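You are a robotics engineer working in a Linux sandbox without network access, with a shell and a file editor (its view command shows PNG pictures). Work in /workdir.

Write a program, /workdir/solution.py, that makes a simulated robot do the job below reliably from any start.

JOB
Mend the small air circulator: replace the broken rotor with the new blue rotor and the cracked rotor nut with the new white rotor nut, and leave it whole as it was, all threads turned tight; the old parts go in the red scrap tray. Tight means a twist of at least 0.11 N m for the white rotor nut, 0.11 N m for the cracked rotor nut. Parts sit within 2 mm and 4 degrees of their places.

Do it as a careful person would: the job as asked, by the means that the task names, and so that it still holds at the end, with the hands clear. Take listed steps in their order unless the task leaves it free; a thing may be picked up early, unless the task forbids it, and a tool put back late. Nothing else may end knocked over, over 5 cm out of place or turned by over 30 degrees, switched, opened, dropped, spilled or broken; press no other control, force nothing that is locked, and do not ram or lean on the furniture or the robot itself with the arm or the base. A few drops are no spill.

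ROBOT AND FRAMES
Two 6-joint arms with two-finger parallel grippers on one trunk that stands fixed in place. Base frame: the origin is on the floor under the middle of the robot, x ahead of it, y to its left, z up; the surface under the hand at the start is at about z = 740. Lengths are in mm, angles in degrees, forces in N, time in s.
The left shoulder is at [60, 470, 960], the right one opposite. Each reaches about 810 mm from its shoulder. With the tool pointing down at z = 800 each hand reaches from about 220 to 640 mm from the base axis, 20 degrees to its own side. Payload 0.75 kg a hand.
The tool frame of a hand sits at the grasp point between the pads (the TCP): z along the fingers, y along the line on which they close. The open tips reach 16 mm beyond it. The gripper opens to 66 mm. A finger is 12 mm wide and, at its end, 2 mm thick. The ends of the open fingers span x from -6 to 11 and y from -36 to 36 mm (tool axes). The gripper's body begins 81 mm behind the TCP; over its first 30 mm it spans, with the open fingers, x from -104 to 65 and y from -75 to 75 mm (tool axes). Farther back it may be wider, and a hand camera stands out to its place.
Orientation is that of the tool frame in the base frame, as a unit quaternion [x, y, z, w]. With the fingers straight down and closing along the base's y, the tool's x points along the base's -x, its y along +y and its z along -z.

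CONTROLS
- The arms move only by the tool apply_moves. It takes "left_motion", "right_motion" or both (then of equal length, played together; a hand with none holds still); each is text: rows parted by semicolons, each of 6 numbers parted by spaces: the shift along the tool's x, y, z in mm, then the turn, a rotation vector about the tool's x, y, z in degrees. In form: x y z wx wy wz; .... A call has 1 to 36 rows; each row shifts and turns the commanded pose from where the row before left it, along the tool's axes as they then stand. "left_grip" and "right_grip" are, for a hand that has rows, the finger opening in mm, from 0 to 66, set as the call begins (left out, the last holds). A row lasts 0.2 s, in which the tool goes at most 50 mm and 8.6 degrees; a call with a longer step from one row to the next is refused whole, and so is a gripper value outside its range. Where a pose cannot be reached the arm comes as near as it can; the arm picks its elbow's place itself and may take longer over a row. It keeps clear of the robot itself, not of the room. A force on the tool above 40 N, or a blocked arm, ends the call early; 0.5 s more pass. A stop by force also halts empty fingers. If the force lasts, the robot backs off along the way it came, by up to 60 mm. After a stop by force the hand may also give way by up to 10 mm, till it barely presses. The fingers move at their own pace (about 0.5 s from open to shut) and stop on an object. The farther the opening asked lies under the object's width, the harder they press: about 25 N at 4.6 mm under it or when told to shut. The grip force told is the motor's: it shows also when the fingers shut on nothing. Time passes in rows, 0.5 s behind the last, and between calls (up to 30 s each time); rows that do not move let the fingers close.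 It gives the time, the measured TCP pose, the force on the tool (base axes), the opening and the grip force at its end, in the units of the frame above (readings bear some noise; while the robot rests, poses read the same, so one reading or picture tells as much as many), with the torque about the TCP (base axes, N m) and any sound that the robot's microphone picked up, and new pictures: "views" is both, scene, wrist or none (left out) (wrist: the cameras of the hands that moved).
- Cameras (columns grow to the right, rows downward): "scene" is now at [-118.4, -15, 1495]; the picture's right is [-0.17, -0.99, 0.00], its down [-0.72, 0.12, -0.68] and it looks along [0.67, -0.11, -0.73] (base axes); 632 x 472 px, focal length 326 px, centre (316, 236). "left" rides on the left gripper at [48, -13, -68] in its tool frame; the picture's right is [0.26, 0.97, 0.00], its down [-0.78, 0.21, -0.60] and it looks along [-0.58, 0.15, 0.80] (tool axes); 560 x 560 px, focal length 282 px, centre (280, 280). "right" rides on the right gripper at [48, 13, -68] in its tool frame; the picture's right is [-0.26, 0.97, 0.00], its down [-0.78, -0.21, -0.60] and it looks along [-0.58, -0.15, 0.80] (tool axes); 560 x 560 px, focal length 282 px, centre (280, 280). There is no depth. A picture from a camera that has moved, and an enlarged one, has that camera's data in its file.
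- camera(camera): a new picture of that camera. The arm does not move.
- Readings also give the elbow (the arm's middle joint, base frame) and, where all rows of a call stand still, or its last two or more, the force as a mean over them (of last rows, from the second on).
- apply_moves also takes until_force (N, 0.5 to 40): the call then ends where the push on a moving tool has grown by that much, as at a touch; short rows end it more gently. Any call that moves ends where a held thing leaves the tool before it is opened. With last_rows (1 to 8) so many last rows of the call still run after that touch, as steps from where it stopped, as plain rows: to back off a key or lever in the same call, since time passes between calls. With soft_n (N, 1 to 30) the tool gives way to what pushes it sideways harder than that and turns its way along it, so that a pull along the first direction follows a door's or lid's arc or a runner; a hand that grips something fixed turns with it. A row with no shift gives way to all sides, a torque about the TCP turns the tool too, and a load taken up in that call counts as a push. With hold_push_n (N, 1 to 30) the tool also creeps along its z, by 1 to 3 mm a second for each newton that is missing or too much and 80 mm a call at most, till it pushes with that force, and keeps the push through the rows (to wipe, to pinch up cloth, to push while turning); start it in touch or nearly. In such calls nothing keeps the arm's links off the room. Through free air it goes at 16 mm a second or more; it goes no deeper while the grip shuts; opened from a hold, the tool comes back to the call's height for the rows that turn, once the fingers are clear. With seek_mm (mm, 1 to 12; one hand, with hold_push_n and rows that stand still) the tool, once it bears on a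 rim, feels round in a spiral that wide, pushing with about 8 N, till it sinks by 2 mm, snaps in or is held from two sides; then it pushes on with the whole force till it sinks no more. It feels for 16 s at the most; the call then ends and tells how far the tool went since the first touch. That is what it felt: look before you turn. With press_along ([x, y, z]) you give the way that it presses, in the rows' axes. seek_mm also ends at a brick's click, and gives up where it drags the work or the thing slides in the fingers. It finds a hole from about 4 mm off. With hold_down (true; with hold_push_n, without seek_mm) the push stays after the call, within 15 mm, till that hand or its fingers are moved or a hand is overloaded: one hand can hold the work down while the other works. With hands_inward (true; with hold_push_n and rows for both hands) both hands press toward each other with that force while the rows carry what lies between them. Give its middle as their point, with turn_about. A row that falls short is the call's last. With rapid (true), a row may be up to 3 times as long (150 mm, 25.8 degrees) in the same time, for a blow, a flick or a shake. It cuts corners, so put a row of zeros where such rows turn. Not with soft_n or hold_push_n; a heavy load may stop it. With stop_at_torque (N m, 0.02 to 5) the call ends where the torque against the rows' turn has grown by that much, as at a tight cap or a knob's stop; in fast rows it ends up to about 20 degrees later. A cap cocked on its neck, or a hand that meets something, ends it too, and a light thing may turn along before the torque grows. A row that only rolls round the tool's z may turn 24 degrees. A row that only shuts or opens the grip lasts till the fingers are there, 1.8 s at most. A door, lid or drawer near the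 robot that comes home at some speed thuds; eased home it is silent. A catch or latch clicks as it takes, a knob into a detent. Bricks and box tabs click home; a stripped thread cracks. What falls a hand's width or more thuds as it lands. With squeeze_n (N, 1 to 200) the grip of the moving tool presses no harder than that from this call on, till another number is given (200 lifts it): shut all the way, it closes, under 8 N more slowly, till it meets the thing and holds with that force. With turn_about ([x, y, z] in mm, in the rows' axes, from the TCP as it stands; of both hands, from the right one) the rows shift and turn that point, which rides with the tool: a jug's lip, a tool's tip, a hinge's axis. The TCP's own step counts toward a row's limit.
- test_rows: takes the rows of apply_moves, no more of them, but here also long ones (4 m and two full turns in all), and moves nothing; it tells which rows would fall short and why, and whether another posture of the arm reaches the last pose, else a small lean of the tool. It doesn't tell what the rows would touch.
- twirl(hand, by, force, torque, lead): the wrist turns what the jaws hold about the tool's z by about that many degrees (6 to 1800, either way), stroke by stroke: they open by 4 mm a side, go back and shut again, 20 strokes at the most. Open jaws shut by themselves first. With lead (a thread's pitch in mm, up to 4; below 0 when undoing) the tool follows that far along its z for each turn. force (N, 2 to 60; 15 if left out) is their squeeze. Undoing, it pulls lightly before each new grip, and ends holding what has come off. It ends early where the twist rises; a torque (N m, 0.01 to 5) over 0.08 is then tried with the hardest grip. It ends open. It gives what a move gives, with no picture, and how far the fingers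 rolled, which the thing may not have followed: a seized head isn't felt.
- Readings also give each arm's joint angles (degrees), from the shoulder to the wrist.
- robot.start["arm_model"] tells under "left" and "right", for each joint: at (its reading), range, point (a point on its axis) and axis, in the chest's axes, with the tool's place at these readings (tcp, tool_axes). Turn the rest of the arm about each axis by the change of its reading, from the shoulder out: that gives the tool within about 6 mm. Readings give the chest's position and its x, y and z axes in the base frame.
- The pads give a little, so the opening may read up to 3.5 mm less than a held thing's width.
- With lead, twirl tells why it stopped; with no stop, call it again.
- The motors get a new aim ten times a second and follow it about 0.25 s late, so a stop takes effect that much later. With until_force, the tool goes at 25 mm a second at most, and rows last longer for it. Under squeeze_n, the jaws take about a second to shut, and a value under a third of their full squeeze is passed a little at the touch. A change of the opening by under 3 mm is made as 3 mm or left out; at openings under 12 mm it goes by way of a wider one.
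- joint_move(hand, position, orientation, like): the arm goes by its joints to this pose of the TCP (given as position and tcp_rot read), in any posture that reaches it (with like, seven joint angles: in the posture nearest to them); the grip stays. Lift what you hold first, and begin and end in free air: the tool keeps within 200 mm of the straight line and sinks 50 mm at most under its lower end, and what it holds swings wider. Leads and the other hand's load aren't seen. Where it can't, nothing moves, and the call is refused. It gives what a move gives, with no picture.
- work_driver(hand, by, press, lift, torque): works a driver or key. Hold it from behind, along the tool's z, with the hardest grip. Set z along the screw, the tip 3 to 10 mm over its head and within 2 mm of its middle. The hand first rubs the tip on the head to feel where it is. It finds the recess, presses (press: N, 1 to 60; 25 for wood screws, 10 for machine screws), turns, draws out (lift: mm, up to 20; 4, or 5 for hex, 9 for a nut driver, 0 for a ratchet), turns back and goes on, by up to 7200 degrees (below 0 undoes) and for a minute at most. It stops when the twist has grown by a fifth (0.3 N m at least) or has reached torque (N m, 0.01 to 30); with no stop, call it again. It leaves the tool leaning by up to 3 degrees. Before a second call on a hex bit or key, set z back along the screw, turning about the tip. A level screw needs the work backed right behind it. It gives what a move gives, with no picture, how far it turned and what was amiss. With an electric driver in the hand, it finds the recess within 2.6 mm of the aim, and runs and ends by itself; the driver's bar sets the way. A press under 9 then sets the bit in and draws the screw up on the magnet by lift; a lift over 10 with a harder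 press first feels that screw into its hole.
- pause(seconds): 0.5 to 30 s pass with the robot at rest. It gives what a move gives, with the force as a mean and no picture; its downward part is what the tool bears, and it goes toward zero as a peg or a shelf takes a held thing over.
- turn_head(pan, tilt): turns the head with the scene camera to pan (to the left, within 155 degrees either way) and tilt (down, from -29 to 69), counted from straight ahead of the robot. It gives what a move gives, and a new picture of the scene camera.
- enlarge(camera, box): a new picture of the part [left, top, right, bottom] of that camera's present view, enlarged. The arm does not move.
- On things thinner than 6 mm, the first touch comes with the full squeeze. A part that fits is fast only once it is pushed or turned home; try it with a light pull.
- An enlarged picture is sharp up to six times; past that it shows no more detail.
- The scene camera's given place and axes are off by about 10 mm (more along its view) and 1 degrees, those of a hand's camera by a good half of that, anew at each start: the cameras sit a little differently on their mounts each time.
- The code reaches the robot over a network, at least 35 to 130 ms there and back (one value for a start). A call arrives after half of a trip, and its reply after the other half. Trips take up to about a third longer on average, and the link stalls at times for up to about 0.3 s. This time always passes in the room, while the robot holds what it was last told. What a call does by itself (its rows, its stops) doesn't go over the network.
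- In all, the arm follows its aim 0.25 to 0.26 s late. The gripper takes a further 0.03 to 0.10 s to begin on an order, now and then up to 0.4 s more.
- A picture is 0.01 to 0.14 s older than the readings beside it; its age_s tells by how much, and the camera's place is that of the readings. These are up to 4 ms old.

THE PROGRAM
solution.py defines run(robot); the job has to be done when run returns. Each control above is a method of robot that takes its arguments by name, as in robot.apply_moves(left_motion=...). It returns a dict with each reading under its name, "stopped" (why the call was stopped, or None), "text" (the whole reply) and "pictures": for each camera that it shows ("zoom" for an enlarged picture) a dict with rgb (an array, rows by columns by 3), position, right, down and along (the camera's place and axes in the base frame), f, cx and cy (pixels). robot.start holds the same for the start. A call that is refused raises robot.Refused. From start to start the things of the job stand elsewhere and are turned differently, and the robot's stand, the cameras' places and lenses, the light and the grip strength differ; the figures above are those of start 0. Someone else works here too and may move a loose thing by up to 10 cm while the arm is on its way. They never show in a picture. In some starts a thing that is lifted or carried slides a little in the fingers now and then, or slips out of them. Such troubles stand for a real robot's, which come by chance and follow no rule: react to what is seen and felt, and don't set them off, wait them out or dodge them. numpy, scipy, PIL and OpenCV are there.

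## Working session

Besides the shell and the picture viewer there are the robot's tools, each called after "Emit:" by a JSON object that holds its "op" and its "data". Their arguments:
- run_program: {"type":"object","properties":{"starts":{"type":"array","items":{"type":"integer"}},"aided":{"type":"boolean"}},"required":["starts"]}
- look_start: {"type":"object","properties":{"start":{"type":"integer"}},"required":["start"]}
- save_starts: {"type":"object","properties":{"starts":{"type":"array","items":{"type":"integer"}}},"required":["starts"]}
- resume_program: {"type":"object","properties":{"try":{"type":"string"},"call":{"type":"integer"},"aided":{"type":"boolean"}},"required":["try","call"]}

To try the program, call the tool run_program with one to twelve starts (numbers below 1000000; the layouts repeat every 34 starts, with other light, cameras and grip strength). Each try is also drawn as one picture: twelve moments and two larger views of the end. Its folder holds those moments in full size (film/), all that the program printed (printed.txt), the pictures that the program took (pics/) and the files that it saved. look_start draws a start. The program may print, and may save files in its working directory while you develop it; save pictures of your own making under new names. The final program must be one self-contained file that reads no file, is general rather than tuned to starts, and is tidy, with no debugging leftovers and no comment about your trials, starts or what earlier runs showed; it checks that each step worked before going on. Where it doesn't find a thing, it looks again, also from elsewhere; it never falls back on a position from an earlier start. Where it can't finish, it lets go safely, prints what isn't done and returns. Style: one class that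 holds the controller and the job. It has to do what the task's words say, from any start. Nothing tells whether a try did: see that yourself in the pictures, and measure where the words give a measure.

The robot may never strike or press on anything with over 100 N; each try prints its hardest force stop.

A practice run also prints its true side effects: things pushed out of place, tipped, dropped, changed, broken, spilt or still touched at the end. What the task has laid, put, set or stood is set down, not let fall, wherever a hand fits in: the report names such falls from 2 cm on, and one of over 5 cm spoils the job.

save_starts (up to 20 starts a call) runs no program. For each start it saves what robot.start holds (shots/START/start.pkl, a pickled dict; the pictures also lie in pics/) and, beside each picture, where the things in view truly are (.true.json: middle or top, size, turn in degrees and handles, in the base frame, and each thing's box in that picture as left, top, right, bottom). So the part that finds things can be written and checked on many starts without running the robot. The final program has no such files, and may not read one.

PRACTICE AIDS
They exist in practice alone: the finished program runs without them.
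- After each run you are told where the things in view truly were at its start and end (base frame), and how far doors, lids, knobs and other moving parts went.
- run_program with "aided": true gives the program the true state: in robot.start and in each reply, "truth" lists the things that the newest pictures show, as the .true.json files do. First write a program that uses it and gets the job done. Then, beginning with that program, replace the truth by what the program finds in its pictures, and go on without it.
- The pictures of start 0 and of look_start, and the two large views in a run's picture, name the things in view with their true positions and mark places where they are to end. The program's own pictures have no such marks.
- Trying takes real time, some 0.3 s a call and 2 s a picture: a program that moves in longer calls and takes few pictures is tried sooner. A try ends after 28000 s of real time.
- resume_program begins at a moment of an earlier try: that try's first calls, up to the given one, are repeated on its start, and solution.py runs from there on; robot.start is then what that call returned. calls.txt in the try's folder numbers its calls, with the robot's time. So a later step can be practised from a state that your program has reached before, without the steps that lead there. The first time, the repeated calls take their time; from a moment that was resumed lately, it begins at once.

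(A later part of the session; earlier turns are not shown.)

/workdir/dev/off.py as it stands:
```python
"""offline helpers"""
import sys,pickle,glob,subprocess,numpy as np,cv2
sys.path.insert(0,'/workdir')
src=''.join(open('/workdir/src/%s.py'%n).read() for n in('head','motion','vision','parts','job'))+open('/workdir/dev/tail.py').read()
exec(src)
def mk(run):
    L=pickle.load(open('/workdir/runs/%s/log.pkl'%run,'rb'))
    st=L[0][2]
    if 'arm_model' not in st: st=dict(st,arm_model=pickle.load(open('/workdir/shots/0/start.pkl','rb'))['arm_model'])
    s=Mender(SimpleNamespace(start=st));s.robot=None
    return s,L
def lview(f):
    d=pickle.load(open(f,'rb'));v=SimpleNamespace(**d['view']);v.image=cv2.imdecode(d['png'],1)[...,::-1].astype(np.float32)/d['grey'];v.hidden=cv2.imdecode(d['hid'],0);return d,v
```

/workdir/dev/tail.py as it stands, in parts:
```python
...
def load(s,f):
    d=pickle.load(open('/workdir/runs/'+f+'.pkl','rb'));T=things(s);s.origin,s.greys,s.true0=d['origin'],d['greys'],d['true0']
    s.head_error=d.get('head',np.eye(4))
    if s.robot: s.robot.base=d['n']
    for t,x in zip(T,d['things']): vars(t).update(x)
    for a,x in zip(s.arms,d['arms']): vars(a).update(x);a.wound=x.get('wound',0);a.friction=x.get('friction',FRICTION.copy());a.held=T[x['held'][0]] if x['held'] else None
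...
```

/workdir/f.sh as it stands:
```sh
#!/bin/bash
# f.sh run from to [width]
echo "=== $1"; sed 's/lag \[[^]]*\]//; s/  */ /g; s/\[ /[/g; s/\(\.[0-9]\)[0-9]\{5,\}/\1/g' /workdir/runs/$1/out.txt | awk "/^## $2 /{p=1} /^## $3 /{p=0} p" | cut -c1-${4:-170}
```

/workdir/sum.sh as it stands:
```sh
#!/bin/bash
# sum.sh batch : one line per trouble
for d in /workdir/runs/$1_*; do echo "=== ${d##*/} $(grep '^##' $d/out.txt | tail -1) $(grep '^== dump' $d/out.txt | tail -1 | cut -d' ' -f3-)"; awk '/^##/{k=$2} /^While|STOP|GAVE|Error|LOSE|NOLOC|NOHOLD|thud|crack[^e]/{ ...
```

Emit:
{"op": "run_program", "data": {"starts": [1,5,7,9,20,30,33,4,22,28,11,26], "aided": true}}

```text
start 1: the program ran to its end; ended at 1553 s after 1087 calls; force stops 0; side effects: none; picture: runs/057_start1/film.png
truly, at the start (base frame, mm): blue rotor middle [470.0, 89.0, 763.0], turned -90.0 degrees; front guard middle [420.0, -85.0, 864.0], turned -90.0 degrees; white rotor nut middle [379.0, -235.0, 758.0], turned -95.0 degrees; guard pin middle [420.0, 7.0, 854.0], turned -90.0 degrees; guard pin middle [420.0, -177.0, 854.0], turned -90.0 degrees; broken rotor middle [413.0, -88.0, 835.0], turned -90.0 degrees; cracked rotor nut middle [420.0, -85.0, 858.0], turned -90.0 degrees; red scrap tray top [400.0, 269.0, 753.0], turned -90.0 degrees; fan parts board middle [400.0, -20.0, 750.0], turned -90.0 degrees; small fan body middle [420.0, -85.0, 804.0], turned -90.0 degrees; red scrap tray middle [400.0, 269.0, 760.0], turned -90.0 degrees; small air circulator leaflet middle [699.0, -115.0, 873.0], turned -93.0 degrees
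truly, at the end (base frame, mm): blue rotor middle [413.0, -83.0, 835.0], turned -169.0 degrees; front guard middle [416.0, -82.0, 864.0], turned -91.0 degrees; white rotor nut middle [416.0, -82.0, 858.0], turned -14.0 degrees; guard pin middle [417.0, 10.0, 854.0], turned -81.0 degrees; guard pin middle [415.0, -174.0, 854.0], turned -78.0 degrees; broken rotor middle [429.0, 256.0, 767.0], turned -30.0 degrees; cracked rotor nut middle [327.0, 264.0, 762.0], turned 75.0 degrees; red scrap tray top [400.0, 269.0, 753.0], turned -90.0 degrees; red scrap tray middle [400.0, 269.0, 760.0], turned -90.0 degrees

start 5: the program ran to its end; ended at 1265 s after 772 calls; force stops 0; side effects: none; picture: runs/057_start5/film.png
truly, at the start (base frame, mm): blue rotor middle [520.0, 39.0, 763.0], turned -90.0 degrees; front guard middle [470.0, -135.0, 864.0], turned -90.0 degrees; white rotor nut middle [303.0, -200.0, 758.0], turned 144.0 degrees; guard pin middle [470.0, -43.0, 854.0], turned -90.0 degrees; guard pin middle [470.0, -227.0, 854.0], turned -90.0 degrees; broken rotor middle [463.0, -138.0, 835.0], turned -90.0 degrees; cracked rotor nut middle [470.0, -135.0, 858.0], turned -90.0 degrees; red scrap tray top [450.0, 219.0, 753.0], turned -90.0 degrees; small fan body middle [470.0, -135.0, 804.0], turned -90.0 degrees; red scrap tray middle [450.0, 219.0, 760.0], turned -90.0 degrees; fan parts board middle [450.0, -70.0, 750.0], turned -90.0 degrees
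truly, at the end (base frame, mm): blue rotor middle [465.0, -134.0, 835.0], turned -163.0 degrees; front guard middle [468.0, -133.0, 864.0], turned -91.0 degrees; guard pin middle [467.0, -225.0, 854.0], turned -94.0 degrees; broken rotor middle [484.0, 206.0, 767.0], turned -5.0 degrees; cracked rotor nut middle [377.0, 214.0, 762.0], turned 68.0 degrees; red scrap tray top [450.0, 219.0, 753.0], turned -90.0 degrees; red scrap tray middle [450.0, 219.0, 760.0], turned -90.0 degrees; small fan body middle [468.0, -133.0, 804.0], turned -90.0 degrees

start 7: the program ran to its end; ended at 469 s after 294 calls; force stops 0; side effects: sf nut worn is still touched; picture: runs/057_start7/film.png
truly, at the start (base frame, mm): blue rotor middle [520.0, 139.0, 763.0], turned -90.0 degrees; front guard middle [470.0, -35.0, 864.0], turned -90.0 degrees; white rotor nut middle [310.0, -227.0, 758.0], turned 81.0 degrees; guard pin middle [470.0, 57.0, 854.0], turned -90.0 degrees; guard pin middle [470.0, -127.0, 854.0], turned -90.0 degrees; broken rotor middle [463.0, -38.0, 835.0], turned -90.0 degrees; cracked rotor nut middle [470.0, -35.0, 858.0], turned -90.0 degrees; red scrap tray top [450.0, 319.0, 753.0], turned -90.0 degrees; small fan body middle [470.0, -35.0, 804.0], turned -90.0 degrees; fan parts board middle [450.0, 30.0, 750.0], turned -90.0 degrees; red scrap tray middle [450.0, 319.0, 760.0], turned -90.0 degrees
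truly, at the end (base frame, mm): blue rotor middle [520.0, 139.0, 763.0], turned -90.0 degrees; front guard middle [450.0, -455.0, 761.0], turned -90.0 degrees; white rotor nut middle [310.0, -227.0, 758.0], turned 81.0 degrees; guard pin middle [340.0, -220.0, 762.0], turned -81.0 degrees; guard pin middle [340.0, -279.0, 762.0], turned -59.0 degrees; broken rotor middle [424.0, -68.0, 835.0], turned -41.0 degrees; cracked rotor nut middle [428.0, -59.0, 888.0], turned 160.0 degrees; red scrap tray top [450.0, 319.0, 753.0], turned -90.0 degrees; small fan body middle [427.0, -60.0, 804.0], turned -40.0 degrees; fan parts board middle [450.0, 30.0, 750.0], turned -90.0 degrees; red scrap tray middle [450.0, 319.0, 760.0], turned -90.0 degrees; small air circulator leaflet middle [767.0, -82.0, 873.0], turned -81.0 degrees

start 9: the program ran to its end; ended at 1130 s after 719 calls; force stops 0; side effects: none; picture: runs/057_start9/film.png
truly, at the start (base frame, mm): blue rotor middle [470.0, -11.0, 763.0], turned -90.0 degrees; front guard middle [420.0, -185.0, 864.0], turned -90.0 degrees; white rotor nut middle [427.0, -346.0, 758.0], turned 66.0 degrees; guard pin middle [420.0, -93.0, 854.0], turned -90.0 degrees; guard pin middle [420.0, -277.0, 854.0], turned -90.0 degrees; broken rotor middle [413.0, -188.0, 835.0], turned -90.0 degrees; red scrap tray top [400.0, 169.0, 753.0], turned -90.0 degrees; small fan body middle [420.0, -185.0, 804.0], turned -90.0 degrees; fan parts board middle [400.0, -120.0, 750.0], turned -90.0 degrees; red scrap tray middle [400.0, 169.0, 760.0], turned -90.0 degrees; small air circulator leaflet middle [708.0, -196.0, 873.0], turned -97.0 degrees
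truly, at the end (base frame, mm): blue rotor middle [416.0, -189.0, 835.0], turned -103.0 degrees; front guard middle [417.0, -185.0, 864.0], turned -93.0 degrees; guard pin middle [412.0, -278.0, 854.0], turned -114.0 degrees; broken rotor middle [426.0, 157.0, 767.0], turned -36.0 degrees; cracked rotor nut middle [325.0, 164.0, 762.0], turned 19.0 degrees; red scrap tray top [400.0, 169.0, 753.0], turned -90.0 degrees; small fan body middle [417.0, -186.0, 804.0], turned -93.0 degrees; red scrap tray middle [400.0, 169.0, 760.0], turned -90.0 degrees; fan parts board middle [400.0, -120.0, 750.0], turned -90.0 degrees

start 20: the program ran to its end; ended at 104 s after 53 calls; force stops 0; side effects: none; picture: runs/057_start20/film.png
truly, at the start (base frame, mm): blue rotor middle [499.0, 98.0, 763.0], turned -90.0 degrees; front guard middle [470.0, -85.0, 864.0], turned -90.0 degrees; white rotor nut middle [335.0, -107.0, 758.0], turned -148.0 degrees; guard pin middle [470.0, 7.0, 854.0], turned -90.0 degrees; guard pin middle [470.0, -177.0, 854.0], turned -90.0 degrees; broken rotor middle [463.0, -88.0, 835.0], turned -90.0 degrees; red scrap tray top [450.0, 269.0, 753.0], turned -90.0 degrees; small fan body middle [470.0, -85.0, 804.0], turned -90.0 degrees; fan parts board middle [450.0, -20.0, 750.0], turned -90.0 degrees; red scrap tray middle [450.0, 269.0, 760.0], turned -90.0 degrees
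truly, at the end (base frame, mm): blue rotor middle [499.0, 98.0, 763.0], turned -90.0 degrees; front guard middle [470.0, -85.0, 864.0], turned -90.0 degrees; white rotor nut middle [335.0, -107.0, 758.0], turned -148.0 degrees; guard pin middle [470.0, 7.0, 854.0], turned -90.0 degrees; guard pin middle [470.0, -177.0, 854.0], turned -90.0 degrees; broken rotor middle [463.0, -88.0, 835.0], turned -90.0 degrees; cracked rotor nut middle [470.0, -85.0, 858.0], turned -90.0 degrees; red scrap tray top [450.0, 269.0, 753.0], turned -90.0 degrees; red scrap tray middle [450.0, 269.0, 760.0], turned -90.0 degrees

start 30: the program ran to its end; ended at 1322 s after 862 calls; force stops 0; side effects: none; picture: runs/057_start30/film.png
truly, at the start (base frame, mm): blue rotor middle [568.0, -2.0, 763.0], turned -4.0 degrees; front guard middle [570.0, -185.0, 864.0], turned -90.0 degrees; white rotor nut middle [586.0, -320.0, 758.0], turned 122.0 degrees; guard pin middle [570.0, -277.0, 854.0], turned -90.0 degrees; broken rotor middle [563.0, -188.0, 835.0], turned -90.0 degrees; cracked rotor nut middle [570.0, -185.0, 858.0], turned -90.0 degrees; red scrap tray top [550.0, 169.0, 753.0], turned -90.0 degrees; small fan body middle [570.0, -185.0, 804.0], turned -90.0 degrees; fan parts board middle [550.0, -120.0, 750.0], turned -90.0 degrees; red scrap tray middle [550.0, 169.0, 760.0], turned -90.0 degrees
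truly, at the end (base frame, mm): blue rotor middle [558.0, -188.0, 835.0], turned -70.0 degrees; front guard middle [557.0, -185.0, 864.0], turned -90.0 degrees; guard pin middle [556.0, -277.0, 854.0], turned -78.0 degrees; broken rotor middle [574.0, 161.0, 767.0], turned -15.0 degrees; cracked rotor nut middle [472.0, 164.0, 762.0], turned 46.0 degrees; red scrap tray top [550.0, 169.0, 753.0], turned -90.0 degrees; small fan body middle [556.0, -185.0, 804.0], turned -90.0 degrees; red scrap tray middle [550.0, 169.0, 760.0], turned -90.0 degrees

start 33: the program ran to its end; ended at 521 s after 324 calls; force stops 0; side effects: sf nut worn is still touched; picture: runs/057_start33/film.png
truly, at the start (base frame, mm): blue rotor middle [520.0, 139.0, 763.0], turned -90.0 degrees; front guard middle [470.0, -35.0, 864.0], turned -90.0 degrees; white rotor nut middle [321.0, -5.0, 758.0], turned 66.0 degrees; guard pin middle [470.0, 57.0, 854.0], turned -90.0 degrees; guard pin middle [470.0, -127.0, 854.0], turned -90.0 degrees; broken rotor middle [463.0, -38.0, 835.0], turned -90.0 degrees; cracked rotor nut middle [470.0, -35.0, 858.0], turned -90.0 degrees; red scrap tray top [450.0, 319.0, 753.0], turned -90.0 degrees; red scrap tray middle [450.0, 319.0, 760.0], turned -90.0 degrees; small fan body middle [470.0, -35.0, 804.0], turned -90.0 degrees; fan parts board middle [450.0, 30.0, 750.0], turned -90.0 degrees; small air circulator leaflet middle [747.0, 52.0, 873.0], turned -95.0 degrees
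truly, at the end (base frame, mm): blue rotor middle [520.0, 139.0, 763.0], turned -90.0 degrees; front guard middle [450.0, -454.0, 761.0], turned -90.0 degrees; white rotor nut middle [321.0, -5.0, 758.0], turned 66.0 degrees; guard pin middle [340.0, -221.0, 762.0], turned -79.0 degrees; guard pin middle [340.0, -280.0, 762.0], turned -56.0 degrees; broken rotor middle [418.0, -53.0, 835.0], turned -40.0 degrees; cracked rotor nut middle [424.0, -41.0, 889.0], turned 165.0 degrees; red scrap tray top [450.0, 319.0, 753.0], turned -90.0 degrees; small fan body middle [421.0, -46.0, 804.0], turned -39.0 degrees; fan parts board middle [450.0, 30.0, 750.0], turned -90.0 degrees; red scrap tray middle [450.0, 319.0, 760.0], turned -90.0 degrees; small air circulator leaflet middle [747.0, 52.0, 873.0], turned -95.0 degrees

start 4: the program ran to its end; ended at 1283 s after 765 calls; force stops 1, the hardest at 40 N; side effects: none; picture: runs/057_start4/film.png
truly, at the start (base frame, mm): blue rotor middle [570.0, -61.0, 763.0], turned -90.0 degrees; front guard middle [520.0, -235.0, 864.0], turned -90.0 degrees; white rotor nut middle [428.0, -437.0, 758.0], turned -89.0 degrees; guard pin middle [520.0, -327.0, 854.0], turned -90.0 degrees; broken rotor middle [513.0, -238.0, 835.0], turned -90.0 degrees; cracked rotor nut middle [520.0, -235.0, 858.0], turned -90.0 degrees; red scrap tray top [500.0, 119.0, 753.0], turned -90.0 degrees; red scrap tray middle [500.0, 119.0, 760.0], turned -90.0 degrees; small fan body middle [520.0, -235.0, 804.0], turned -90.0 degrees; fan parts board middle [500.0, -170.0, 750.0], turned -90.0 degrees
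truly, at the end (base frame, mm): blue rotor middle [518.0, -239.0, 835.0], turned -103.0 degrees; front guard middle [518.0, -236.0, 864.0], turned -77.0 degrees; guard pin middle [497.0, -146.0, 854.0], turned -70.0 degrees; guard pin middle [428.0, -532.0, 756.0], turned -16.0 degrees; broken rotor middle [521.0, 112.0, 767.0], turned -33.0 degrees; cracked rotor nut middle [424.0, 115.0, 762.0], turned 47.0 degrees; red scrap tray top [500.0, 119.0, 753.0], turned -90.0 degrees; small fan body middle [519.0, -236.0, 804.0], turned -76.0 degrees; fan parts board middle [500.0, -170.0, 750.0], turned -90.0 degrees; red scrap tray middle [500.0, 119.0, 760.0], turned -90.0 degrees

start 22: the program ran to its end; ended at 204 s after 110 calls; force stops 0; side effects: none; picture: runs/057_start22/film.png
truly, at the start (base frame, mm): blue rotor middle [570.0, -11.0, 763.0], turned -90.0 degrees; front guard middle [520.0, -185.0, 864.0], turned -90.0 degrees; white rotor nut middle [405.0, -328.0, 758.0], turned -147.0 degrees; guard pin middle [520.0, -93.0, 854.0], turned -90.0 degrees; guard pin middle [520.0, -277.0, 854.0], turned -90.0 degrees; broken rotor middle [513.0, -188.0, 835.0], turned -90.0 degrees; red scrap tray top [500.0, 169.0, 753.0], turned -90.0 degrees; small fan body middle [520.0, -185.0, 804.0], turned -90.0 degrees; red scrap tray middle [500.0, 169.0, 760.0], turned -90.0 degrees; fan parts board middle [500.0, -120.0, 750.0], turned -90.0 degrees
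truly, at the end (base frame, mm): blue rotor middle [570.0, -11.0, 763.0], turned -90.0 degrees; front guard middle [520.0, -182.0, 870.0], turned -57.0 degrees; white rotor nut middle [405.0, -328.0, 758.0], turned -147.0 degrees; guard pin middle [469.0, -104.0, 861.0], turned -69.0 degrees; guard pin middle [572.0, -258.0, 861.0], turned -71.0 degrees; broken rotor middle [515.0, -186.0, 835.0], turned -62.0 degrees; cracked rotor nut middle [520.0, -179.0, 858.0], turned -61.0 degrees; red scrap tray top [500.0, 169.0, 753.0], turned -90.0 degrees; red scrap tray middle [500.0, 169.0, 760.0], turned -90.0 degrees; small fan body middle [520.0, -179.0, 804.0], turned -61.0 degrees

start 28: the program ran to its end; ended at 1204 s after 701 calls; force stops 1, the hardest at 942 N; side effects: sf pin0 on the floor; picture: runs/057_start28/film.png
truly, at the start (base frame, mm): blue rotor middle [520.0, 89.0, 763.0], turned -90.0 degrees; front guard middle [470.0, -85.0, 864.0], turned -90.0 degrees; white rotor nut middle [483.0, -222.0, 758.0], turned -46.0 degrees; guard pin middle [470.0, 7.0, 854.0], turned -90.0 degrees; guard pin middle [470.0, -177.0, 854.0], turned -90.0 degrees; broken rotor middle [463.0, -88.0, 835.0], turned -90.0 degrees; cracked rotor nut middle [470.0, -85.0, 858.0], turned -90.0 degrees; red scrap tray top [450.0, 269.0, 753.0], turned -90.0 degrees; red scrap tray middle [450.0, 269.0, 760.0], turned -90.0 degrees; fan parts board middle [450.0, -20.0, 750.0], turned -90.0 degrees; small fan body middle [470.0, -85.0, 804.0], turned -90.0 degrees
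truly, at the end (base frame, mm): blue rotor middle [452.0, -104.0, 835.0], turned -152.0 degrees; front guard middle [455.0, -103.0, 864.0], turned -44.0 degrees; white rotor nut middle [455.0, -102.0, 858.0], turned -111.0 degrees; guard pin middle [342.0, -332.0, 762.0], turned -62.0 degrees; broken rotor middle [484.0, 260.0, 767.0], turned 21.0 degrees; cracked rotor nut middle [375.0, 263.0, 762.0], turned 117.0 degrees; red scrap tray top [450.0, 268.0, 753.0], turned -90.0 degrees; red scrap tray middle [450.0, 268.0, 760.0], turned -90.0 degrees; small fan body middle [455.0, -102.0, 804.0], turned -44.0 degrees

start 11: the program ran to its end; ended at 1203 s after 698 calls; force stops 0; side effects: none; picture: runs/057_start11/film.png
truly, at the start (base frame, mm): blue rotor middle [371.0, 56.0, 763.0], turned 97.0 degrees; front guard middle [420.0, -135.0, 864.0], turned -90.0 degrees; white rotor nut middle [273.0, -216.0, 758.0], turned -54.0 degrees; guard pin middle [420.0, -43.0, 854.0], turned -90.0 degrees; guard pin middle [420.0, -227.0, 854.0], turned -90.0 degrees; broken rotor middle [413.0, -138.0, 835.0], turned -90.0 degrees; cracked rotor nut middle [420.0, -135.0, 858.0], turned -90.0 degrees; red scrap tray top [400.0, 219.0, 753.0], turned -90.0 degrees; fan parts board middle [400.0, -70.0, 750.0], turned -90.0 degrees; small fan body middle [420.0, -135.0, 804.0], turned -90.0 degrees; red scrap tray middle [400.0, 219.0, 760.0], turned -90.0 degrees; small air circulator leaflet middle [714.0, -107.0, 873.0], turned -92.0 degrees
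truly, at the end (base frame, mm): blue rotor middle [419.0, -131.0, 835.0], turned 97.0 degrees; front guard middle [419.0, -134.0, 864.0], turned -90.0 degrees; guard pin middle [420.0, -43.0, 854.0], turned -85.0 degrees; guard pin middle [419.0, -227.0, 854.0], turned -121.0 degrees; broken rotor middle [423.0, 206.0, 767.0], turned -35.0 degrees; cracked rotor nut middle [322.0, 215.0, 762.0], turned -115.0 degrees; red scrap tray top [400.0, 219.0, 753.0], turned -90.0 degrees; red scrap tray middle [400.0, 219.0, 760.0], turned -90.0 degrees; small fan body middle [419.0, -135.0, 804.0], turned -90.0 degrees

start 26: the program ran to its end; ended at 572 s after 360 calls; force stops 0; side effects: sf body was pushed out of place; sf nut worn is still touched; picture: runs/057_start26/film.png
truly, at the start (base frame, mm): blue rotor middle [520.0, 139.0, 763.0], turned -90.0 degrees; front guard middle [470.0, -35.0, 864.0], turned -90.0 degrees; white rotor nut middle [490.0, -213.0, 758.0], turned -116.0 degrees; guard pin middle [470.0, 57.0, 854.0], turned -90.0 degrees; guard pin middle [470.0, -127.0, 854.0], turned -90.0 degrees; broken rotor middle [463.0, -38.0, 835.0], turned -90.0 degrees; cracked rotor nut middle [470.0, -35.0, 858.0], turned -90.0 degrees; red scrap tray top [450.0, 319.0, 753.0], turned -90.0 degrees; small fan body middle [470.0, -35.0, 804.0], turned -90.0 degrees; fan parts board middle [450.0, 30.0, 750.0], turned -90.0 degrees; red scrap tray middle [450.0, 319.0, 760.0], turned -90.0 degrees
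truly, at the end (base frame, mm): blue rotor middle [520.0, 138.0, 763.0], turned -90.0 degrees; front guard middle [450.0, -454.0, 761.0], turned -90.0 degrees; white rotor nut middle [490.0, -213.0, 758.0], turned -116.0 degrees; guard pin middle [340.0, -220.0, 762.0], turned -170.0 degrees; guard pin middle [340.0, -280.0, 762.0], turned -56.0 degrees; broken rotor middle [424.0, -75.0, 835.0], turned -45.0 degrees; cracked rotor nut middle [428.0, -68.0, 918.0], turned 159.0 degrees; red scrap tray top [450.0, 319.0, 753.0], turned -90.0 degrees; small fan body middle [427.0, -67.0, 804.0], turned -44.0 degrees; fan parts board middle [450.0, 30.0, 750.0], turned -90.0 degrees; red scrap tray middle [450.0, 319.0, 760.0], turned -90.0 degrees; small air circulator leaflet middle [769.0, -5.0, 873.0], turned -91.0 degrees
```

```bash
cd /workdir && ./sum.sh 057 150 10
```

```text
=== 057_start1 ## 14 putting the fan back as it stood s15 call 1085 t 1547.1
 [1] 76 NOLOC fan's rim h54 s0.52 o14 [-1.3 3. 1.9] y39.3 t0.9 T [1, 3, 0] y33 t0
 [1] 79 NOLOC fan's rim h47 s0.46 o8 [-0.3 2.8 1.8] y39.3 t0.6 T [1, 3, 0] y33 t0
 [1] 82 NOLOC fan's rim h53 s0.52 o12 [-1. 3.1 1.8] y39.3 t0.8 T [1, 3, 0] y33 t0
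 [1] While drawing the fan into easy reach: the fan isn't seen where it should be.
 [2] While drawing the first guard pin: the guard pin doesn't come loose.
 [2] While drawing the first guard pin: the guard pin doesn't come loose.
 [3] While drawing the second guard pin: the guard pin doesn't come loose.
 [3] While drawing the second guard pin: the guard pin doesn't come loose.
 [3] While drawing the second guard pin: the guard pin doesn't come loose.
=== 057_start11 ## 14 putting the fan back as it stood s15 call 695 t 1196.7
 [6] 289 NOLOC cracked rotor nut h2 s0.03 o0 [-191.8 135.1 -0.1] y66.4 t0.0 T [-147, 45, 0] y-36 t0
 [6] While putting the cracked nut in the tray: the cracked rotor nut isn't where it was seen.
=== 057_start20 ## 0 finding the fan and the parts 
 [0] While finding the fan and the parts: the right hand's camera doesn't see the fan as expected.
 [0] While finding the fan and the parts: the fan isn't seen.
 [0] While finding the fan and the parts: the fan isn't seen.
 [0] While finding the fan and the parts: the fan isn't seen.
 [0] GAVE UP
=== 057_start22 ## 2 drawing the first guard pin s02 call 86 t 159.9
 [1] 77 NOLOC fan's rim h33 s0.33 o1 [6.2 5.2 0.6] y33.6 t0.2 T [0, 6, 0] y29 t0
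 [1] 80 NOLOC fan's rim h33 s0.34 o1 [6.2 5.4 0.6] y33.6 t0.2 T [0, 6, 0] y29 t0
 [1] 83 NOLOC fan's rim h33 s0.33 o3 [5.4 4.8 1.3] y33.6 t0.2 T [0, 6, 0] y29 t0
 [1] 86 NOLOC fan's rim h35 s0.35 o2 [6.2 5.2 0.9] y33.6 t0.2 T [0, 6, 0] y29 t0
 [1] While drawing the fan into easy reach: the fan isn't seen where it should be.
 [2] 91 NOLOC guard pin h17 s0.45 o0 [55.9 -70.9 93.6] y35.6 t0.0 T [52, -73, 98] y19 t13
 [2] While drawing the first guard pin: the guard pin isn't where it was seen.
 [2] While drawing the first guard pin: the right hand finds no way to hold the guard pin.
 [2] While drawing the first guard pin: the right hand finds no way to hold the guard pin.
 [2] While drawing the first guard pin: the right hand finds no way to hold the guard pin.
=== 057_start26 ## 6 putting the cracked nut in the tray s06 call 358 t 568.8
 [6] While putting the cracked nut in the tray: the right hand finds no way to hold the cracked rotor nut.
 [6] While putting the cracked nut in the tray: the right hand finds no way to hold the cracked rotor nut.
 [6] While putting the cracked nut in the tray: the right hand finds no way to hold the cracked rotor nut.
 [6] While putting the cracked nut in the tray: the right hand finds no way to hold the cracked rotor nut.
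 [6] GAVE UP
=== 057_start28 ## 12 fitting the second guard pin s12 call 662 t 1137.9
 [8] 374 NOLOC blue rotor h8 s0.07 o2 [19.8 166.6 -1.5] y-38.5 t0.4 T [-36, 136, 0] y0 t0
 [8] While fitting the blue rotor: the blue rotor isn't where it was seen.
 [12] STOP 674 apply_moves stopped in row 1 (right hand): the force on the tool passed its limit at 942 N (the readings are from after th
 [12] SOUND 675 thud, thud
 [12] While fitting the second guard pin: the fingers didn't close on the guard pin.
 [12] 679 NOLOC guard pin h11 s0.29 o0 [-138.2 -188.9 1.1] y21.4 t0.0 T [-128, -247, 1] y28 t0
 [12] While fitting the second guard pin: the guard pin isn't where it was seen.
 [12] While fitting the second guard pin: the right hand finds no way to hold the guard pin.
 [12] While fitting the second guard pin: the right hand finds no way to hold the guard pin.
 [12] GAVE UP
=== 057_start30 ## 14 putting the fan back as it stood s15 call 860 t 1315.4
=== 057_start33 ## 6 putting the cracked nut in the tray s06 call 324 t 521.3
 [6] While putting the cracked nut in the tray: the right hand finds no way to hold the cracked rotor nut.
 [6] While putting the cracked nut in the tray: the right hand finds no way to hold the cracked rotor nut.
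 [6] While putting the cracked nut in the tray: the right hand finds no way to hold the cracked rotor nut.
 [6] While putting the cracked nut in the tray: the right hand finds no way to hold the cracked rotor nut.
 [6] GAVE UP
=== 057_start4 ## 13 fitting the first guard pin s13 call 712 t 1164.5
 [2] STOP 137 apply_moves stopped in row 2 (right hand): the force on the tool passed its limit at 40 N (the readings are from after the
 [13] 717 NOLOC guard pin h8 s0.21 o0 [-131.4 -245.3 1. ] y-3.2 t0.0 T [-23, 89, 93] y20 t0
 [13] While fitting the first guard pin: the guard pin isn't where it was seen.
 [13] 743 NOLOC guard pin h11 s0.29 o0 [-98. -300.1 -0.3] y-3.2 t0.0 T [-92, -297, -5] y74 t81
 [13] While fitting the first guard pin: the guard pin isn't where it was seen.
 [13] While fitting the first guard pin: the right hand finds no way to hold the guard pin.
 [13] While fitting the first guard pin: the right hand finds no way to hold the guard pin.
 [13] GAVE UP
=== 057_start5 ## 14 putting the fan back as it stood s15 call 770 t 1259.3
=== 057_start7 ## 6 putting the cracked nut in the tray s06 call 294 t 469.4
 [6] While putting the cracked nut in the tray: the right hand finds no way to hold the cracked rotor nut.
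 [6] While putting the cracked nut in the tray: the right hand finds no way to hold the cracked rotor nut.
 [6] While putting the cracked nut in the tray: the right hand finds no way to hold the cracked rotor nut.
 [6] While putting the cracked nut in the tray: the right hand finds no way to hold the cracked rotor nut.
 [6] GAVE UP
=== 057_start9 ## 14 putting the fan back as it stood s15 call 716 t 1124.3
 [2] 98 NOLOC pin holder h13 s0.50 o0 [-132.5 -244.8 0. ] y-0.0 t0.0 T 
 [2] While drawing the first guard pin: the pin holder isn't seen where it should be.
```

```bash
cd /workdir && ./f.sh 057_start28 12 13 220 | head -12; ./f.sh 057_start28 3 4 220; ./f.sh 057_start4 2 3 220; cat dev/tl.py; cat dev/jl.py
```

```text
=== 057_start28
## 12 fitting the second guard pin
 662 approach right guard pin hd 21 lean 0 roll 0
 666 loc guard pin h37 s1.00 o0 [-129.9 -185.1 1.5] y21.4 t0.0 T [-130, -185, 1] y19 t0
 672 lower [-130.3 -184.6 23.9] to 17.4/3: 22.5/1.4 19.1/1.5 17.4/3.2 [-131.2 -184.2]
 STOP 674 apply_moves stopped in row 1 (right hand): the force on the tool passed its limit at 942 N (the readings are from after th
 SOUND 675 thud, thud
 shut 675 pt [-105.2 -161.6 165.1] F [-0.6 -0.9 -3.5] Mz 0.00 gap 29.0
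 SETBACK 675 []
While fitting the second guard pin: the fingers didn't close on the guard pin.
 675 approach right guard pin hd 21 lean 0 roll 0
 679 NOLOC guard pin h11 s0.29 o0 [-138.2 -188.9 1.1] y21.4 t0.0 T [-128, -247, 1] y28 t0
=== 057_start28
## 3 drawing the second guard pin
 135 approach right guard pin hd 45 lean 0 roll 0
 140 loc fan h62 s0.98 o1 [-13.3 -14.3 -0.3] y44.7 t0.2 T [-14, -14, 0] y45 t0
 141 loc guard pin h39 s1.00 o0 [-78.4 51.4 93.1] y44.7 t0.0 T [-78, 51, 93] y45 t0
 151 lower [-77.3 53. 111.9] to 104.9/8: 110.7/1.1 109.7/0.7 109.4/4.7 109.3/5.3 109.2/8.0 109.2/8.9 109.1/13.2 [-76.7 54. ]
 shut 152 pt [-76.2 53.1 109.1] F [-2.2 -2.3 11.2] Mz -0.03 gap 14.9
 SOUND 153 pop
 153 creep [-76.7 54. 114.1] 0 err [0.4 -1.1 -2. ] Fz -0.4
 158 hold guard pin h22 s1.00 o0 d [-0.5 -2.6 0. ] [-0.7 0.3 0.9] [-129.2 -183.8 25.2] y20.6 t2.5 T [-130, -184, 25] y21 t2
 159 loc pin holder h49 s1.00 o0 [-130.2 -184.9 0.1] y-0.0 t0.0 T 
 settle [-1.5 -0.6 2.5] 3 [-0.6 -0.6 0. ] [0. -0.1 -0. ] fr [30 55 55 10 7 25]
 167 lower [-128.4 -183.7 15.9] to 10.6/3: 15.0/1.3 14.2/1.9 12.8/1.6 10.6/1.8 [-130.3 -185. ]
 174 lower [-130.3 -185. 10.6] to 2.6/5: 10.0/3.1 8.5/1.2 7.2/2.4 6.4/2.9 5.1/2.4 3.5/2.6 2.5/2.6 [-130. -185.5]
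== dump s04 call 176 t 288.7
=== 057_start4
## 2 drawing the first guard pin
 77 approach right guard pin hd 12 lean 0 roll 0
 81 loc fan h35 s0.95 o0 [-0.5 -1. 0.2] y11.7 t0.0 T [-1, -1, 0] y12 t0
 82 loc guard pin h39 s1.00 o0 [18.1 -91.2 93.2] y11.7 t0.0 T [18, -91, 93] y12 t0
 93 lower [19.8 -90.9 114.9] to 106.1/8: 113.0/1.1 111.4/2.1 109.1/0.5 109.0/4.6 109.0/6.4 109.0/8.4 109.0/10.3 [18.8 -90.8]
 SOUND 94 pop
 shut 94 pt [19.3 -91.1 108.9] F [-3.1 -0.6 9.8] Mz 0.09 gap 15.0
 95 creep [18.8 -90.8 114. ] 0 err [-0.3 -0.3 -2.2] Fz -2.5
 96 creep [18.8 -90.8 114. ] -2 err [-0.2 -0.2 -1. ] Fz -1.5
 101 hold guard pin h26 s0.96 o0 d [0.2 0.3 -0. ] [-0.6 -0.1 1.7] [-129.4 -244.5 25.2] y-2.5 t0.3 T [-130, -244, 25] y-2 t0
 102 loc pin holder h49 s1.00 o0 [-129.9 -245. 0.3] y-0.0 t0.0 T 
 settle [-1.8 -0. 2.2] 8 [-0.5 -0.9 -0.3] [-1.2 0.2 0.2] fr [21 55 55 10 17 25]
 114 lower [-129.2 -244.8 15.6] to 10.8/3: 13.8/1.0 11.9/0.7 11.1/1.8 [-131.8 -244.6]
 119 lower [-131.8 -244.6 11.1] to 2.8/5: 10.5/3.7 10.2/4.9 10.1/4.2 10.1/4.5 10.0/7.3 [-131. -244.6]
 120 creep [-127.7 -244.7 15.8] 0 err [-1.2 0.4 -0.9] Fz -3.2
 settle [-1.4 0.7 -0.9] 4 [-0.1 0.6 0. ] [-0.1 0.1 0. ] fr [33 55 55 10 18 25]
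 128 lower [-128.1 -244.9 15. ] to 10.8/3: 14.0/1.3 13.6/0.9 11.4/2.1 10.3/1.6 [-131.4 -244.5]
 135 lower [-131.4 -244.5 10.3] to 2.8/5: 9.6/3.0 9.6/2.7 9.5/5.9 8.5/3.5 6.4/4.0 3.6/3.2 2.9/4.2 [-130.8 -244.9]
 STOP 137 apply_moves stopped in row 2 (right hand): the force on the tool passed its limit at 40 N (the readings are from after the
== dump s03 call 137 t 233.2
"""tl.py run first last [name]: call table"""
import pickle,sys,numpy as np
run,a,b=sys.argv[1],int(sys.argv[2]),int(sys.argv[3]);name=sys.argv[4] if len(sys.argv)>4 else None
L=pickle.load(open('/workdir/runs/%s/log.pkl'%run,'rb'))
base=int(open('/workdir/runs/%s/calls.txt'%run).read().split('\n')[-2].split()[0])-len(L)+1
for i,(n,k,r,_) in enumerate(L):
    if not a<=i+base<=b: continue
    h='left' if 'left_motion' in k else 'right'
    T=[(t['centre'],t['yaw'],t['tilt']) for t in r.get('truth',[]) if t['name']==name and 'centre' in t]
    if h+'_position' in r: print(i+base,r['t'],h[0],k.get(h+'_motion','').count(';')+1,k.get(h+'_grip',''),r[h+'_position'],r[h+'_wrist_force'],'gap',r[h+'_finger_gap'],r[h+'_finger_force'],r.get('heard',''),(r['stopped'] or '')[:50],T)
    else: print(i+base,n,T)
"""jl.py run first last: joint command minus joint, right arm"""
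exec(open('/workdir/dev/off.py').read())
np.set_printoptions(precision=2,suppress=True,linewidth=200)
run,a,b=sys.argv[1],int(sys.argv[2]),int(sys.argv[3])
s,L=mk(run);arm=s.right;cmd=None
base=int(open('/workdir/runs/%s/calls.txt'%run).read().split('\n')[-2].split()[0])-len(L)+1
for i,(n,k,r,_) in enumerate(L):
    if 'right_position' not in r: continue
    q0=arm.q;s.now=r;s.read_arm(arm)
    if n=='joint_move' and k['hand']=='right': cmd=frame(np.array(k['position'])-arm.shoulder,Rotation.from_quat(k['orientation']).as_matrix())
    if 'right_motion' in k and cmd is not None:
        for row in k['right_motion'].split(';'): cmd=cmd@nudge(np.array(row.split(),float))
        if r['stopped']: cmd=s.forward(arm,arm.q)
        if a<=i+base<=b:
            c=s.inverse(arm,cmd,arm.q);print(i+base,k['right_motion'].count(';')+1,'dq',arm.q-q0,'lag',c-arm.q,r['right_wrist_force'],r['right_ft_torque'])
print(arm.q)
```

```bash
cd /workdir && python3 - <<'EOF'
import pickle
L=pickle.load(open('runs/057_start28/log.pkl','rb'))
for n in range(670,676):
    c,k,r,_=L[n]
    print(n,c,{a:(b if len(str(b))<150 else str(b)[:150]) for a,b in k.items()})
    print('   ',r.get('right_position'),r.get('right_wrist_force'),r.get('right_finger_gap'),r.get('right_finger_force'),r.get('stopped'))
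print(L[674][2]['text'])
EOF
```

```text
670 apply_moves {'right_motion': '3.748 -0.654 5.306 0.296 1.114 -0.055;-0.000 0.000 0.000 0.000 0.000 0.000;-0.000 0.000 0.000 0.000 0.000 0.000'}
    [341.9, -264.8, 781.3] [-1.0, -1.3, 1.4] 19.7 0.0 None
671 apply_moves {'right_motion': '0.305 0.083 1.585 0.004 0.079 -0.017;0.000 0.000 0.000 -0.000 0.000 0.000;0.000 0.000 0.000 -0.000 0.000 0.000'}
    [340.3, -266.2, 777.9] [-2.4, -1.8, 1.5] 19.7 0.0 None
672 apply_moves {'right_motion': '-1.218 3.140 2.355 -0.184 -0.438 -0.405;0.000 0.000 0.000 -0.000 0.000 0.000;0.000 0.000 0.000 -0.000 0.000 0.000'}
    [340.9, -264.0, 776.2] [-0.7, -1.4, 3.2] 19.7 0.1 None
673 apply_moves {'right_motion': '-1.163 -1.087 -2.954 -0.058 -0.309 0.206;0.000 -0.000 0.000 -0.000 -0.000 -0.000;0.000 -0.000 0.000 -0.000 -0.000 -0.000'}
    [340.9, -264.1, 776.2] [-0.4, 0.1, 1.3] 19.7 0.1 None
674 apply_moves {'right_motion': '0.000 -0.000 0.000 -0.000 -0.000 -0.000', 'right_grip': 0.0}
    [366.4, -243.5, 922.8] [-1.5, -0.8, -1.2] 0.0 22.2 stopped in row 1 (right hand): the force on the tool passed its limit at 942 N (the readings are from after the stop); the commanded pose is now the measured one
675 apply_moves {'right_motion': '-0.000 -0.000 0.000 0.000 0.000 0.000', 'right_grip': 28.6}
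    [366.1, -244.2, 924.5] [-0.6, -0.9, -3.5] 29.0 0.1 None
t: 1156.1
left_position: [312.2, 483.8, 995.6]
left_tcp_rot: [-0.008, 1.0, 0.001, -0.005]
left_wrist_force: [-1.1, 0.9, -0.3]
left_mean force: [-0.03, -0.28, -1.91]
left_ft_torque: [0.02, -0.04, -0.09]
left_finger_gap: 44.5
left_finger_force: 0.0
left_joint angles: [-3.0, -18.3, 0.0, 121.4, -0.2, 77.5, -2.1]
left_elbow: [21.9, 467.8, 1264.0]
right_position: [366.4, -243.5, 922.8]
right_tcp_rot: [-0.219, 0.967, 0.027, 0.125]
right_wrist_force: [-1.5, -0.8, -1.2]
right_mean force: [-2.62, -1.51, 7.7]
right_ft_torque: [-0.01, -0.02, -0.01]
right_finger_gap: 0.0
right_finger_force: 22.2
right_joint angles: [38.2, 1.5, 0.0, 116.8, -4.5, 47.5, 15.4]
right_elbow: [113.1, -428.0, 1258.0]
right joints allow a turn about the tool's z of: [160.0, -190.0]
chest position: [0.1, 0.1, 960.0]
chest axes: [[1.0, 0.0001, 0.0001], [-0.0001, 1.0, 0.0], [-0.0001, 0.0, 1.0]]
head pan, tilt: [-7.9, 50.0]
stops so far: 1, the hardest at 942 N
stopped in row 1 (right hand): the force on the tool passed its limit at 942 N (the readings are from after the stop); the commanded pose is now the measured one
```

```bash
cd /workdir && python3 dev/tl.py 057_start4 132 139 'guard pin' | cut -c1-220; ./f.sh 055_start4 1 2 200 | tail -5; python3 dev/tl.py 055_start4 92 99 'guard pin' | cut -c1-220; ./f.sh 055_start8 11 12 200 | head -9;  ./f.sh 055_start9 11 12 200 | head -9; ls runs/057_start28/pics | sed -n '1,3p'; ls runs/057_start28/o_6[6-7]*jpg
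```

```text
132 226.9 r 3  [392.1, -479.8, 784.7] [1.5, -1.5, 3.5] gap 14.9 25.0   [([499.0, -146.0, 854.0], -78.0, 0), ([389.0, -480.0, 771.0], -92.0, 1)]
133 228.2 r 3  [392.1, -479.9, 782.6] [2.5, -1.4, 4.0] gap 14.9 25.1   [([499.0, -146.0, 854.0], -78.0, 0), ([389.0, -480.0, 768.0], -92.0, 1)]
134 229.5 r 3  [392.0, -480.1, 779.8] [3.0, -1.5, 3.2] gap 14.9 25.0   [([499.0, -146.0, 854.0], -78.0, 0), ([389.0, -480.0, 766.0], -92.0, 1)]
135 230.7 r 3  [392.1, -480.1, 779.0] [2.5, -2.5, 4.2] gap 14.9 24.9   [([499.0, -146.0, 854.0], -78.0, 0), ([389.0, -480.0, 765.0], -92.0, 1)]
136 232.2 r 1 28.6 [392.1, -480.2, 778.9] [-0.4, 0.8, 0.2] gap 29.0 0.0   [([499.0, -146.0, 854.0], -78.0, 0), ([393.0, -486.0, 762.0], 16.0, 0)]
137 233.2 r 6  [390.1, -481.6, 778.7] [-0.5, -0.5, -0.2] gap 29.0 0.0  stopped in row 2 (right hand): the force on the to [([500.0, -146.0, 854.0], -78.0, 0), ([394.0, -486.0, 762.0], 16.0, 0)]
138 236.0 r 11  [393.3, -481.0, 932.6] [0.4, 0.3, -3.6] gap 29.0 0.0   [([500.0, -146.0, 854.0], -78.0, 0), ([394.0, -486.0, 762.0], 16.0, 0)]
139 236.9 r 1  [393.5, -481.1, 933.1] [2.3, 0.8, -0.8] gap 29.0 0.2   [([500.0, -146.0, 854.0], -78.0, 0), ([394.0, -486.0, 762.0], 16.0, 0)]
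 86 loc pin holder h40 s1.00 o0 [-130.1 -245. 0.2] y-0.0 t0.0 T 
 settle [-1.9 1.3 2.8] 2 [1. 0.8 0.8] [-0.2 0.3 -0.4] fr [36 55 55 10 7 25]
 92 lower [-127.8 -244.8 16.1] to 10.7/3: 13.6/1.8 11.5/1.8 10.1/0.9 [-128.9 -244.9]
 95 lower [-128.9 -244.9 10.1] to 2.7/3: 7.6/1.8 4.9/2.7 2.0/1.5 [-129.3 -244.7]
== dump s02 call 97 t 163.4
92 158.1 r 1  [394.4, -480.4, 786.2] [-2.3, -0.2, 0.9] gap 15.0 25.0   [([520.0, -143.0, 854.0], -90.0, 0), ([391.0, -480.0, 772.0], -93.0, 1)]
93 158.9 r 1  [394.1, -480.1, 783.7] [-2.9, -0.9, 1.8] gap 15.0 25.0   [([520.0, -143.0, 854.0], -90.0, 0), ([390.0, -480.0, 770.0], -92.0, 1)]
94 159.7 r 1  [394.3, -480.4, 781.0] [-2.3, 0.0, 2.7] gap 15.0 24.9   [([520.0, -143.0, 854.0], -90.0, 0), ([390.0, -480.0, 767.0], -92.0, 1)]
95 160.6 r 1  [394.1, -480.3, 778.1] [-2.9, -0.5, 1.5] gap 15.0 24.8   [([520.0, -143.0, 854.0], -90.0, 0), ([391.0, -480.0, 764.0], -92.0, 1)]
96 162.0 r 1 28.6 [394.0, -480.7, 777.9] [-0.6, -1.2, 0.9] gap 29.0 0.1   [([520.0, -143.0, 854.0], -90.0, 0), ([395.0, -480.0, 763.0], 150.0, 1)]
97 163.4 r 4  [398.1, -480.3, 796.5] [1.8, -0.1, -3.4] gap 29.0 0.1   [([520.0, -143.0, 854.0], -90.0, 0), ([461.0, -532.0, 756.0], -45.0, 81)]
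98 165.9 r 9  [399.8, -482.2, 927.1] [0.5, -0.4, -2.6] gap 29.0 0.1   [([520.0, -143.0, 854.0], -90.0, 0), ([461.0, -532.0, 756.0], -45.0, 81)]
99 166.7 r 1  [399.8, -482.2, 927.4] [1.2, 0.0, -1.8] gap 29.0 0.1   [([520.0, -143.0, 854.0], -90.0, 0), ([461.0, -532.0, 756.0], -45.0, 81)]
=== 055_start8
## 11 fitting the second guard pin
 651 approach right guard pin hd 28 lean 0 roll 0
 655 loc guard pin h38 s1.00 o0 [-130.4 -184.6 1.5] y28.1 t0.0 T [-130, -185, 1] y27 t0
 662 lower [-129.5 -185.3 21.7] to 13.0/4: 19.5/1.3 17.3/2.6 16.4/7.9 16.2/13.0 [-129.2 -184.9]
 STOP 663 apply_moves stopped in row 1 (right hand): the force on the tool passed its limit at 40 N (the readings are from after the
 shut 663 pt [-129.7 -184.3 17.5] F [-1.6 -1. 0.9] Mz -0.02 gap 14.3
 664 creep [-129.2 -184.9 21.2] 0 err [1.5 1.1 1.1] Fz -4.5
 670 hold guard pin h25 s0.96 o1 d [-0.2 7.2 0. ] [2.2 0. 0.5] [-47.5 68.9 118.7] y32.0 t7.0 T [-47, 69, 117] y30 t8
=== 055_start9
## 11 fitting the second guard pin
 602 approach right guard pin hd 25 lean 0 roll 0
 606 loc guard pin h37 s1.00 o1 [-130.1 -185.2 1.5] y25.5 t0.0 T [-130, -185, 1] y25 t0
 613 lower [-129.4 -184.6 23.4] to 14.3/4: 20.8/1.3 18.4/2.6 16.7/2.8 16.2/12.3 [-128.8 -184.4]
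 shut 614 pt [-128.1 -184.5 16.3] F [-4.1 -2.2 13.4] Mz 0.02 gap 12.6
 615 creep [-128.8 -184.4 21.2] 0 err [-1.1 -0.5 -0.3] Fz -3.3
 620 hold guard pin h19 s1.00 o3 d [-0.3 3.7 0. ] [-1.2 0. -6.6] [2.1 91.3 126.7] y0.5 t3.5 T [3, 91, 126] y11 t4
 621 loc fan h23 s0.66 o1 [-2.1 0.8 0.1] y-1.7 t0.0 T [0, 0, 0] y0 t0
000_left.json
000_left.png
000_right.json
runs/057_start28/o_662_fan's_rim.jpg
runs/057_start28/o_662_fan.jpg
runs/057_start28/o_666_guard_pin.jpg
runs/057_start28/o_679_guard_pin.jpg
```

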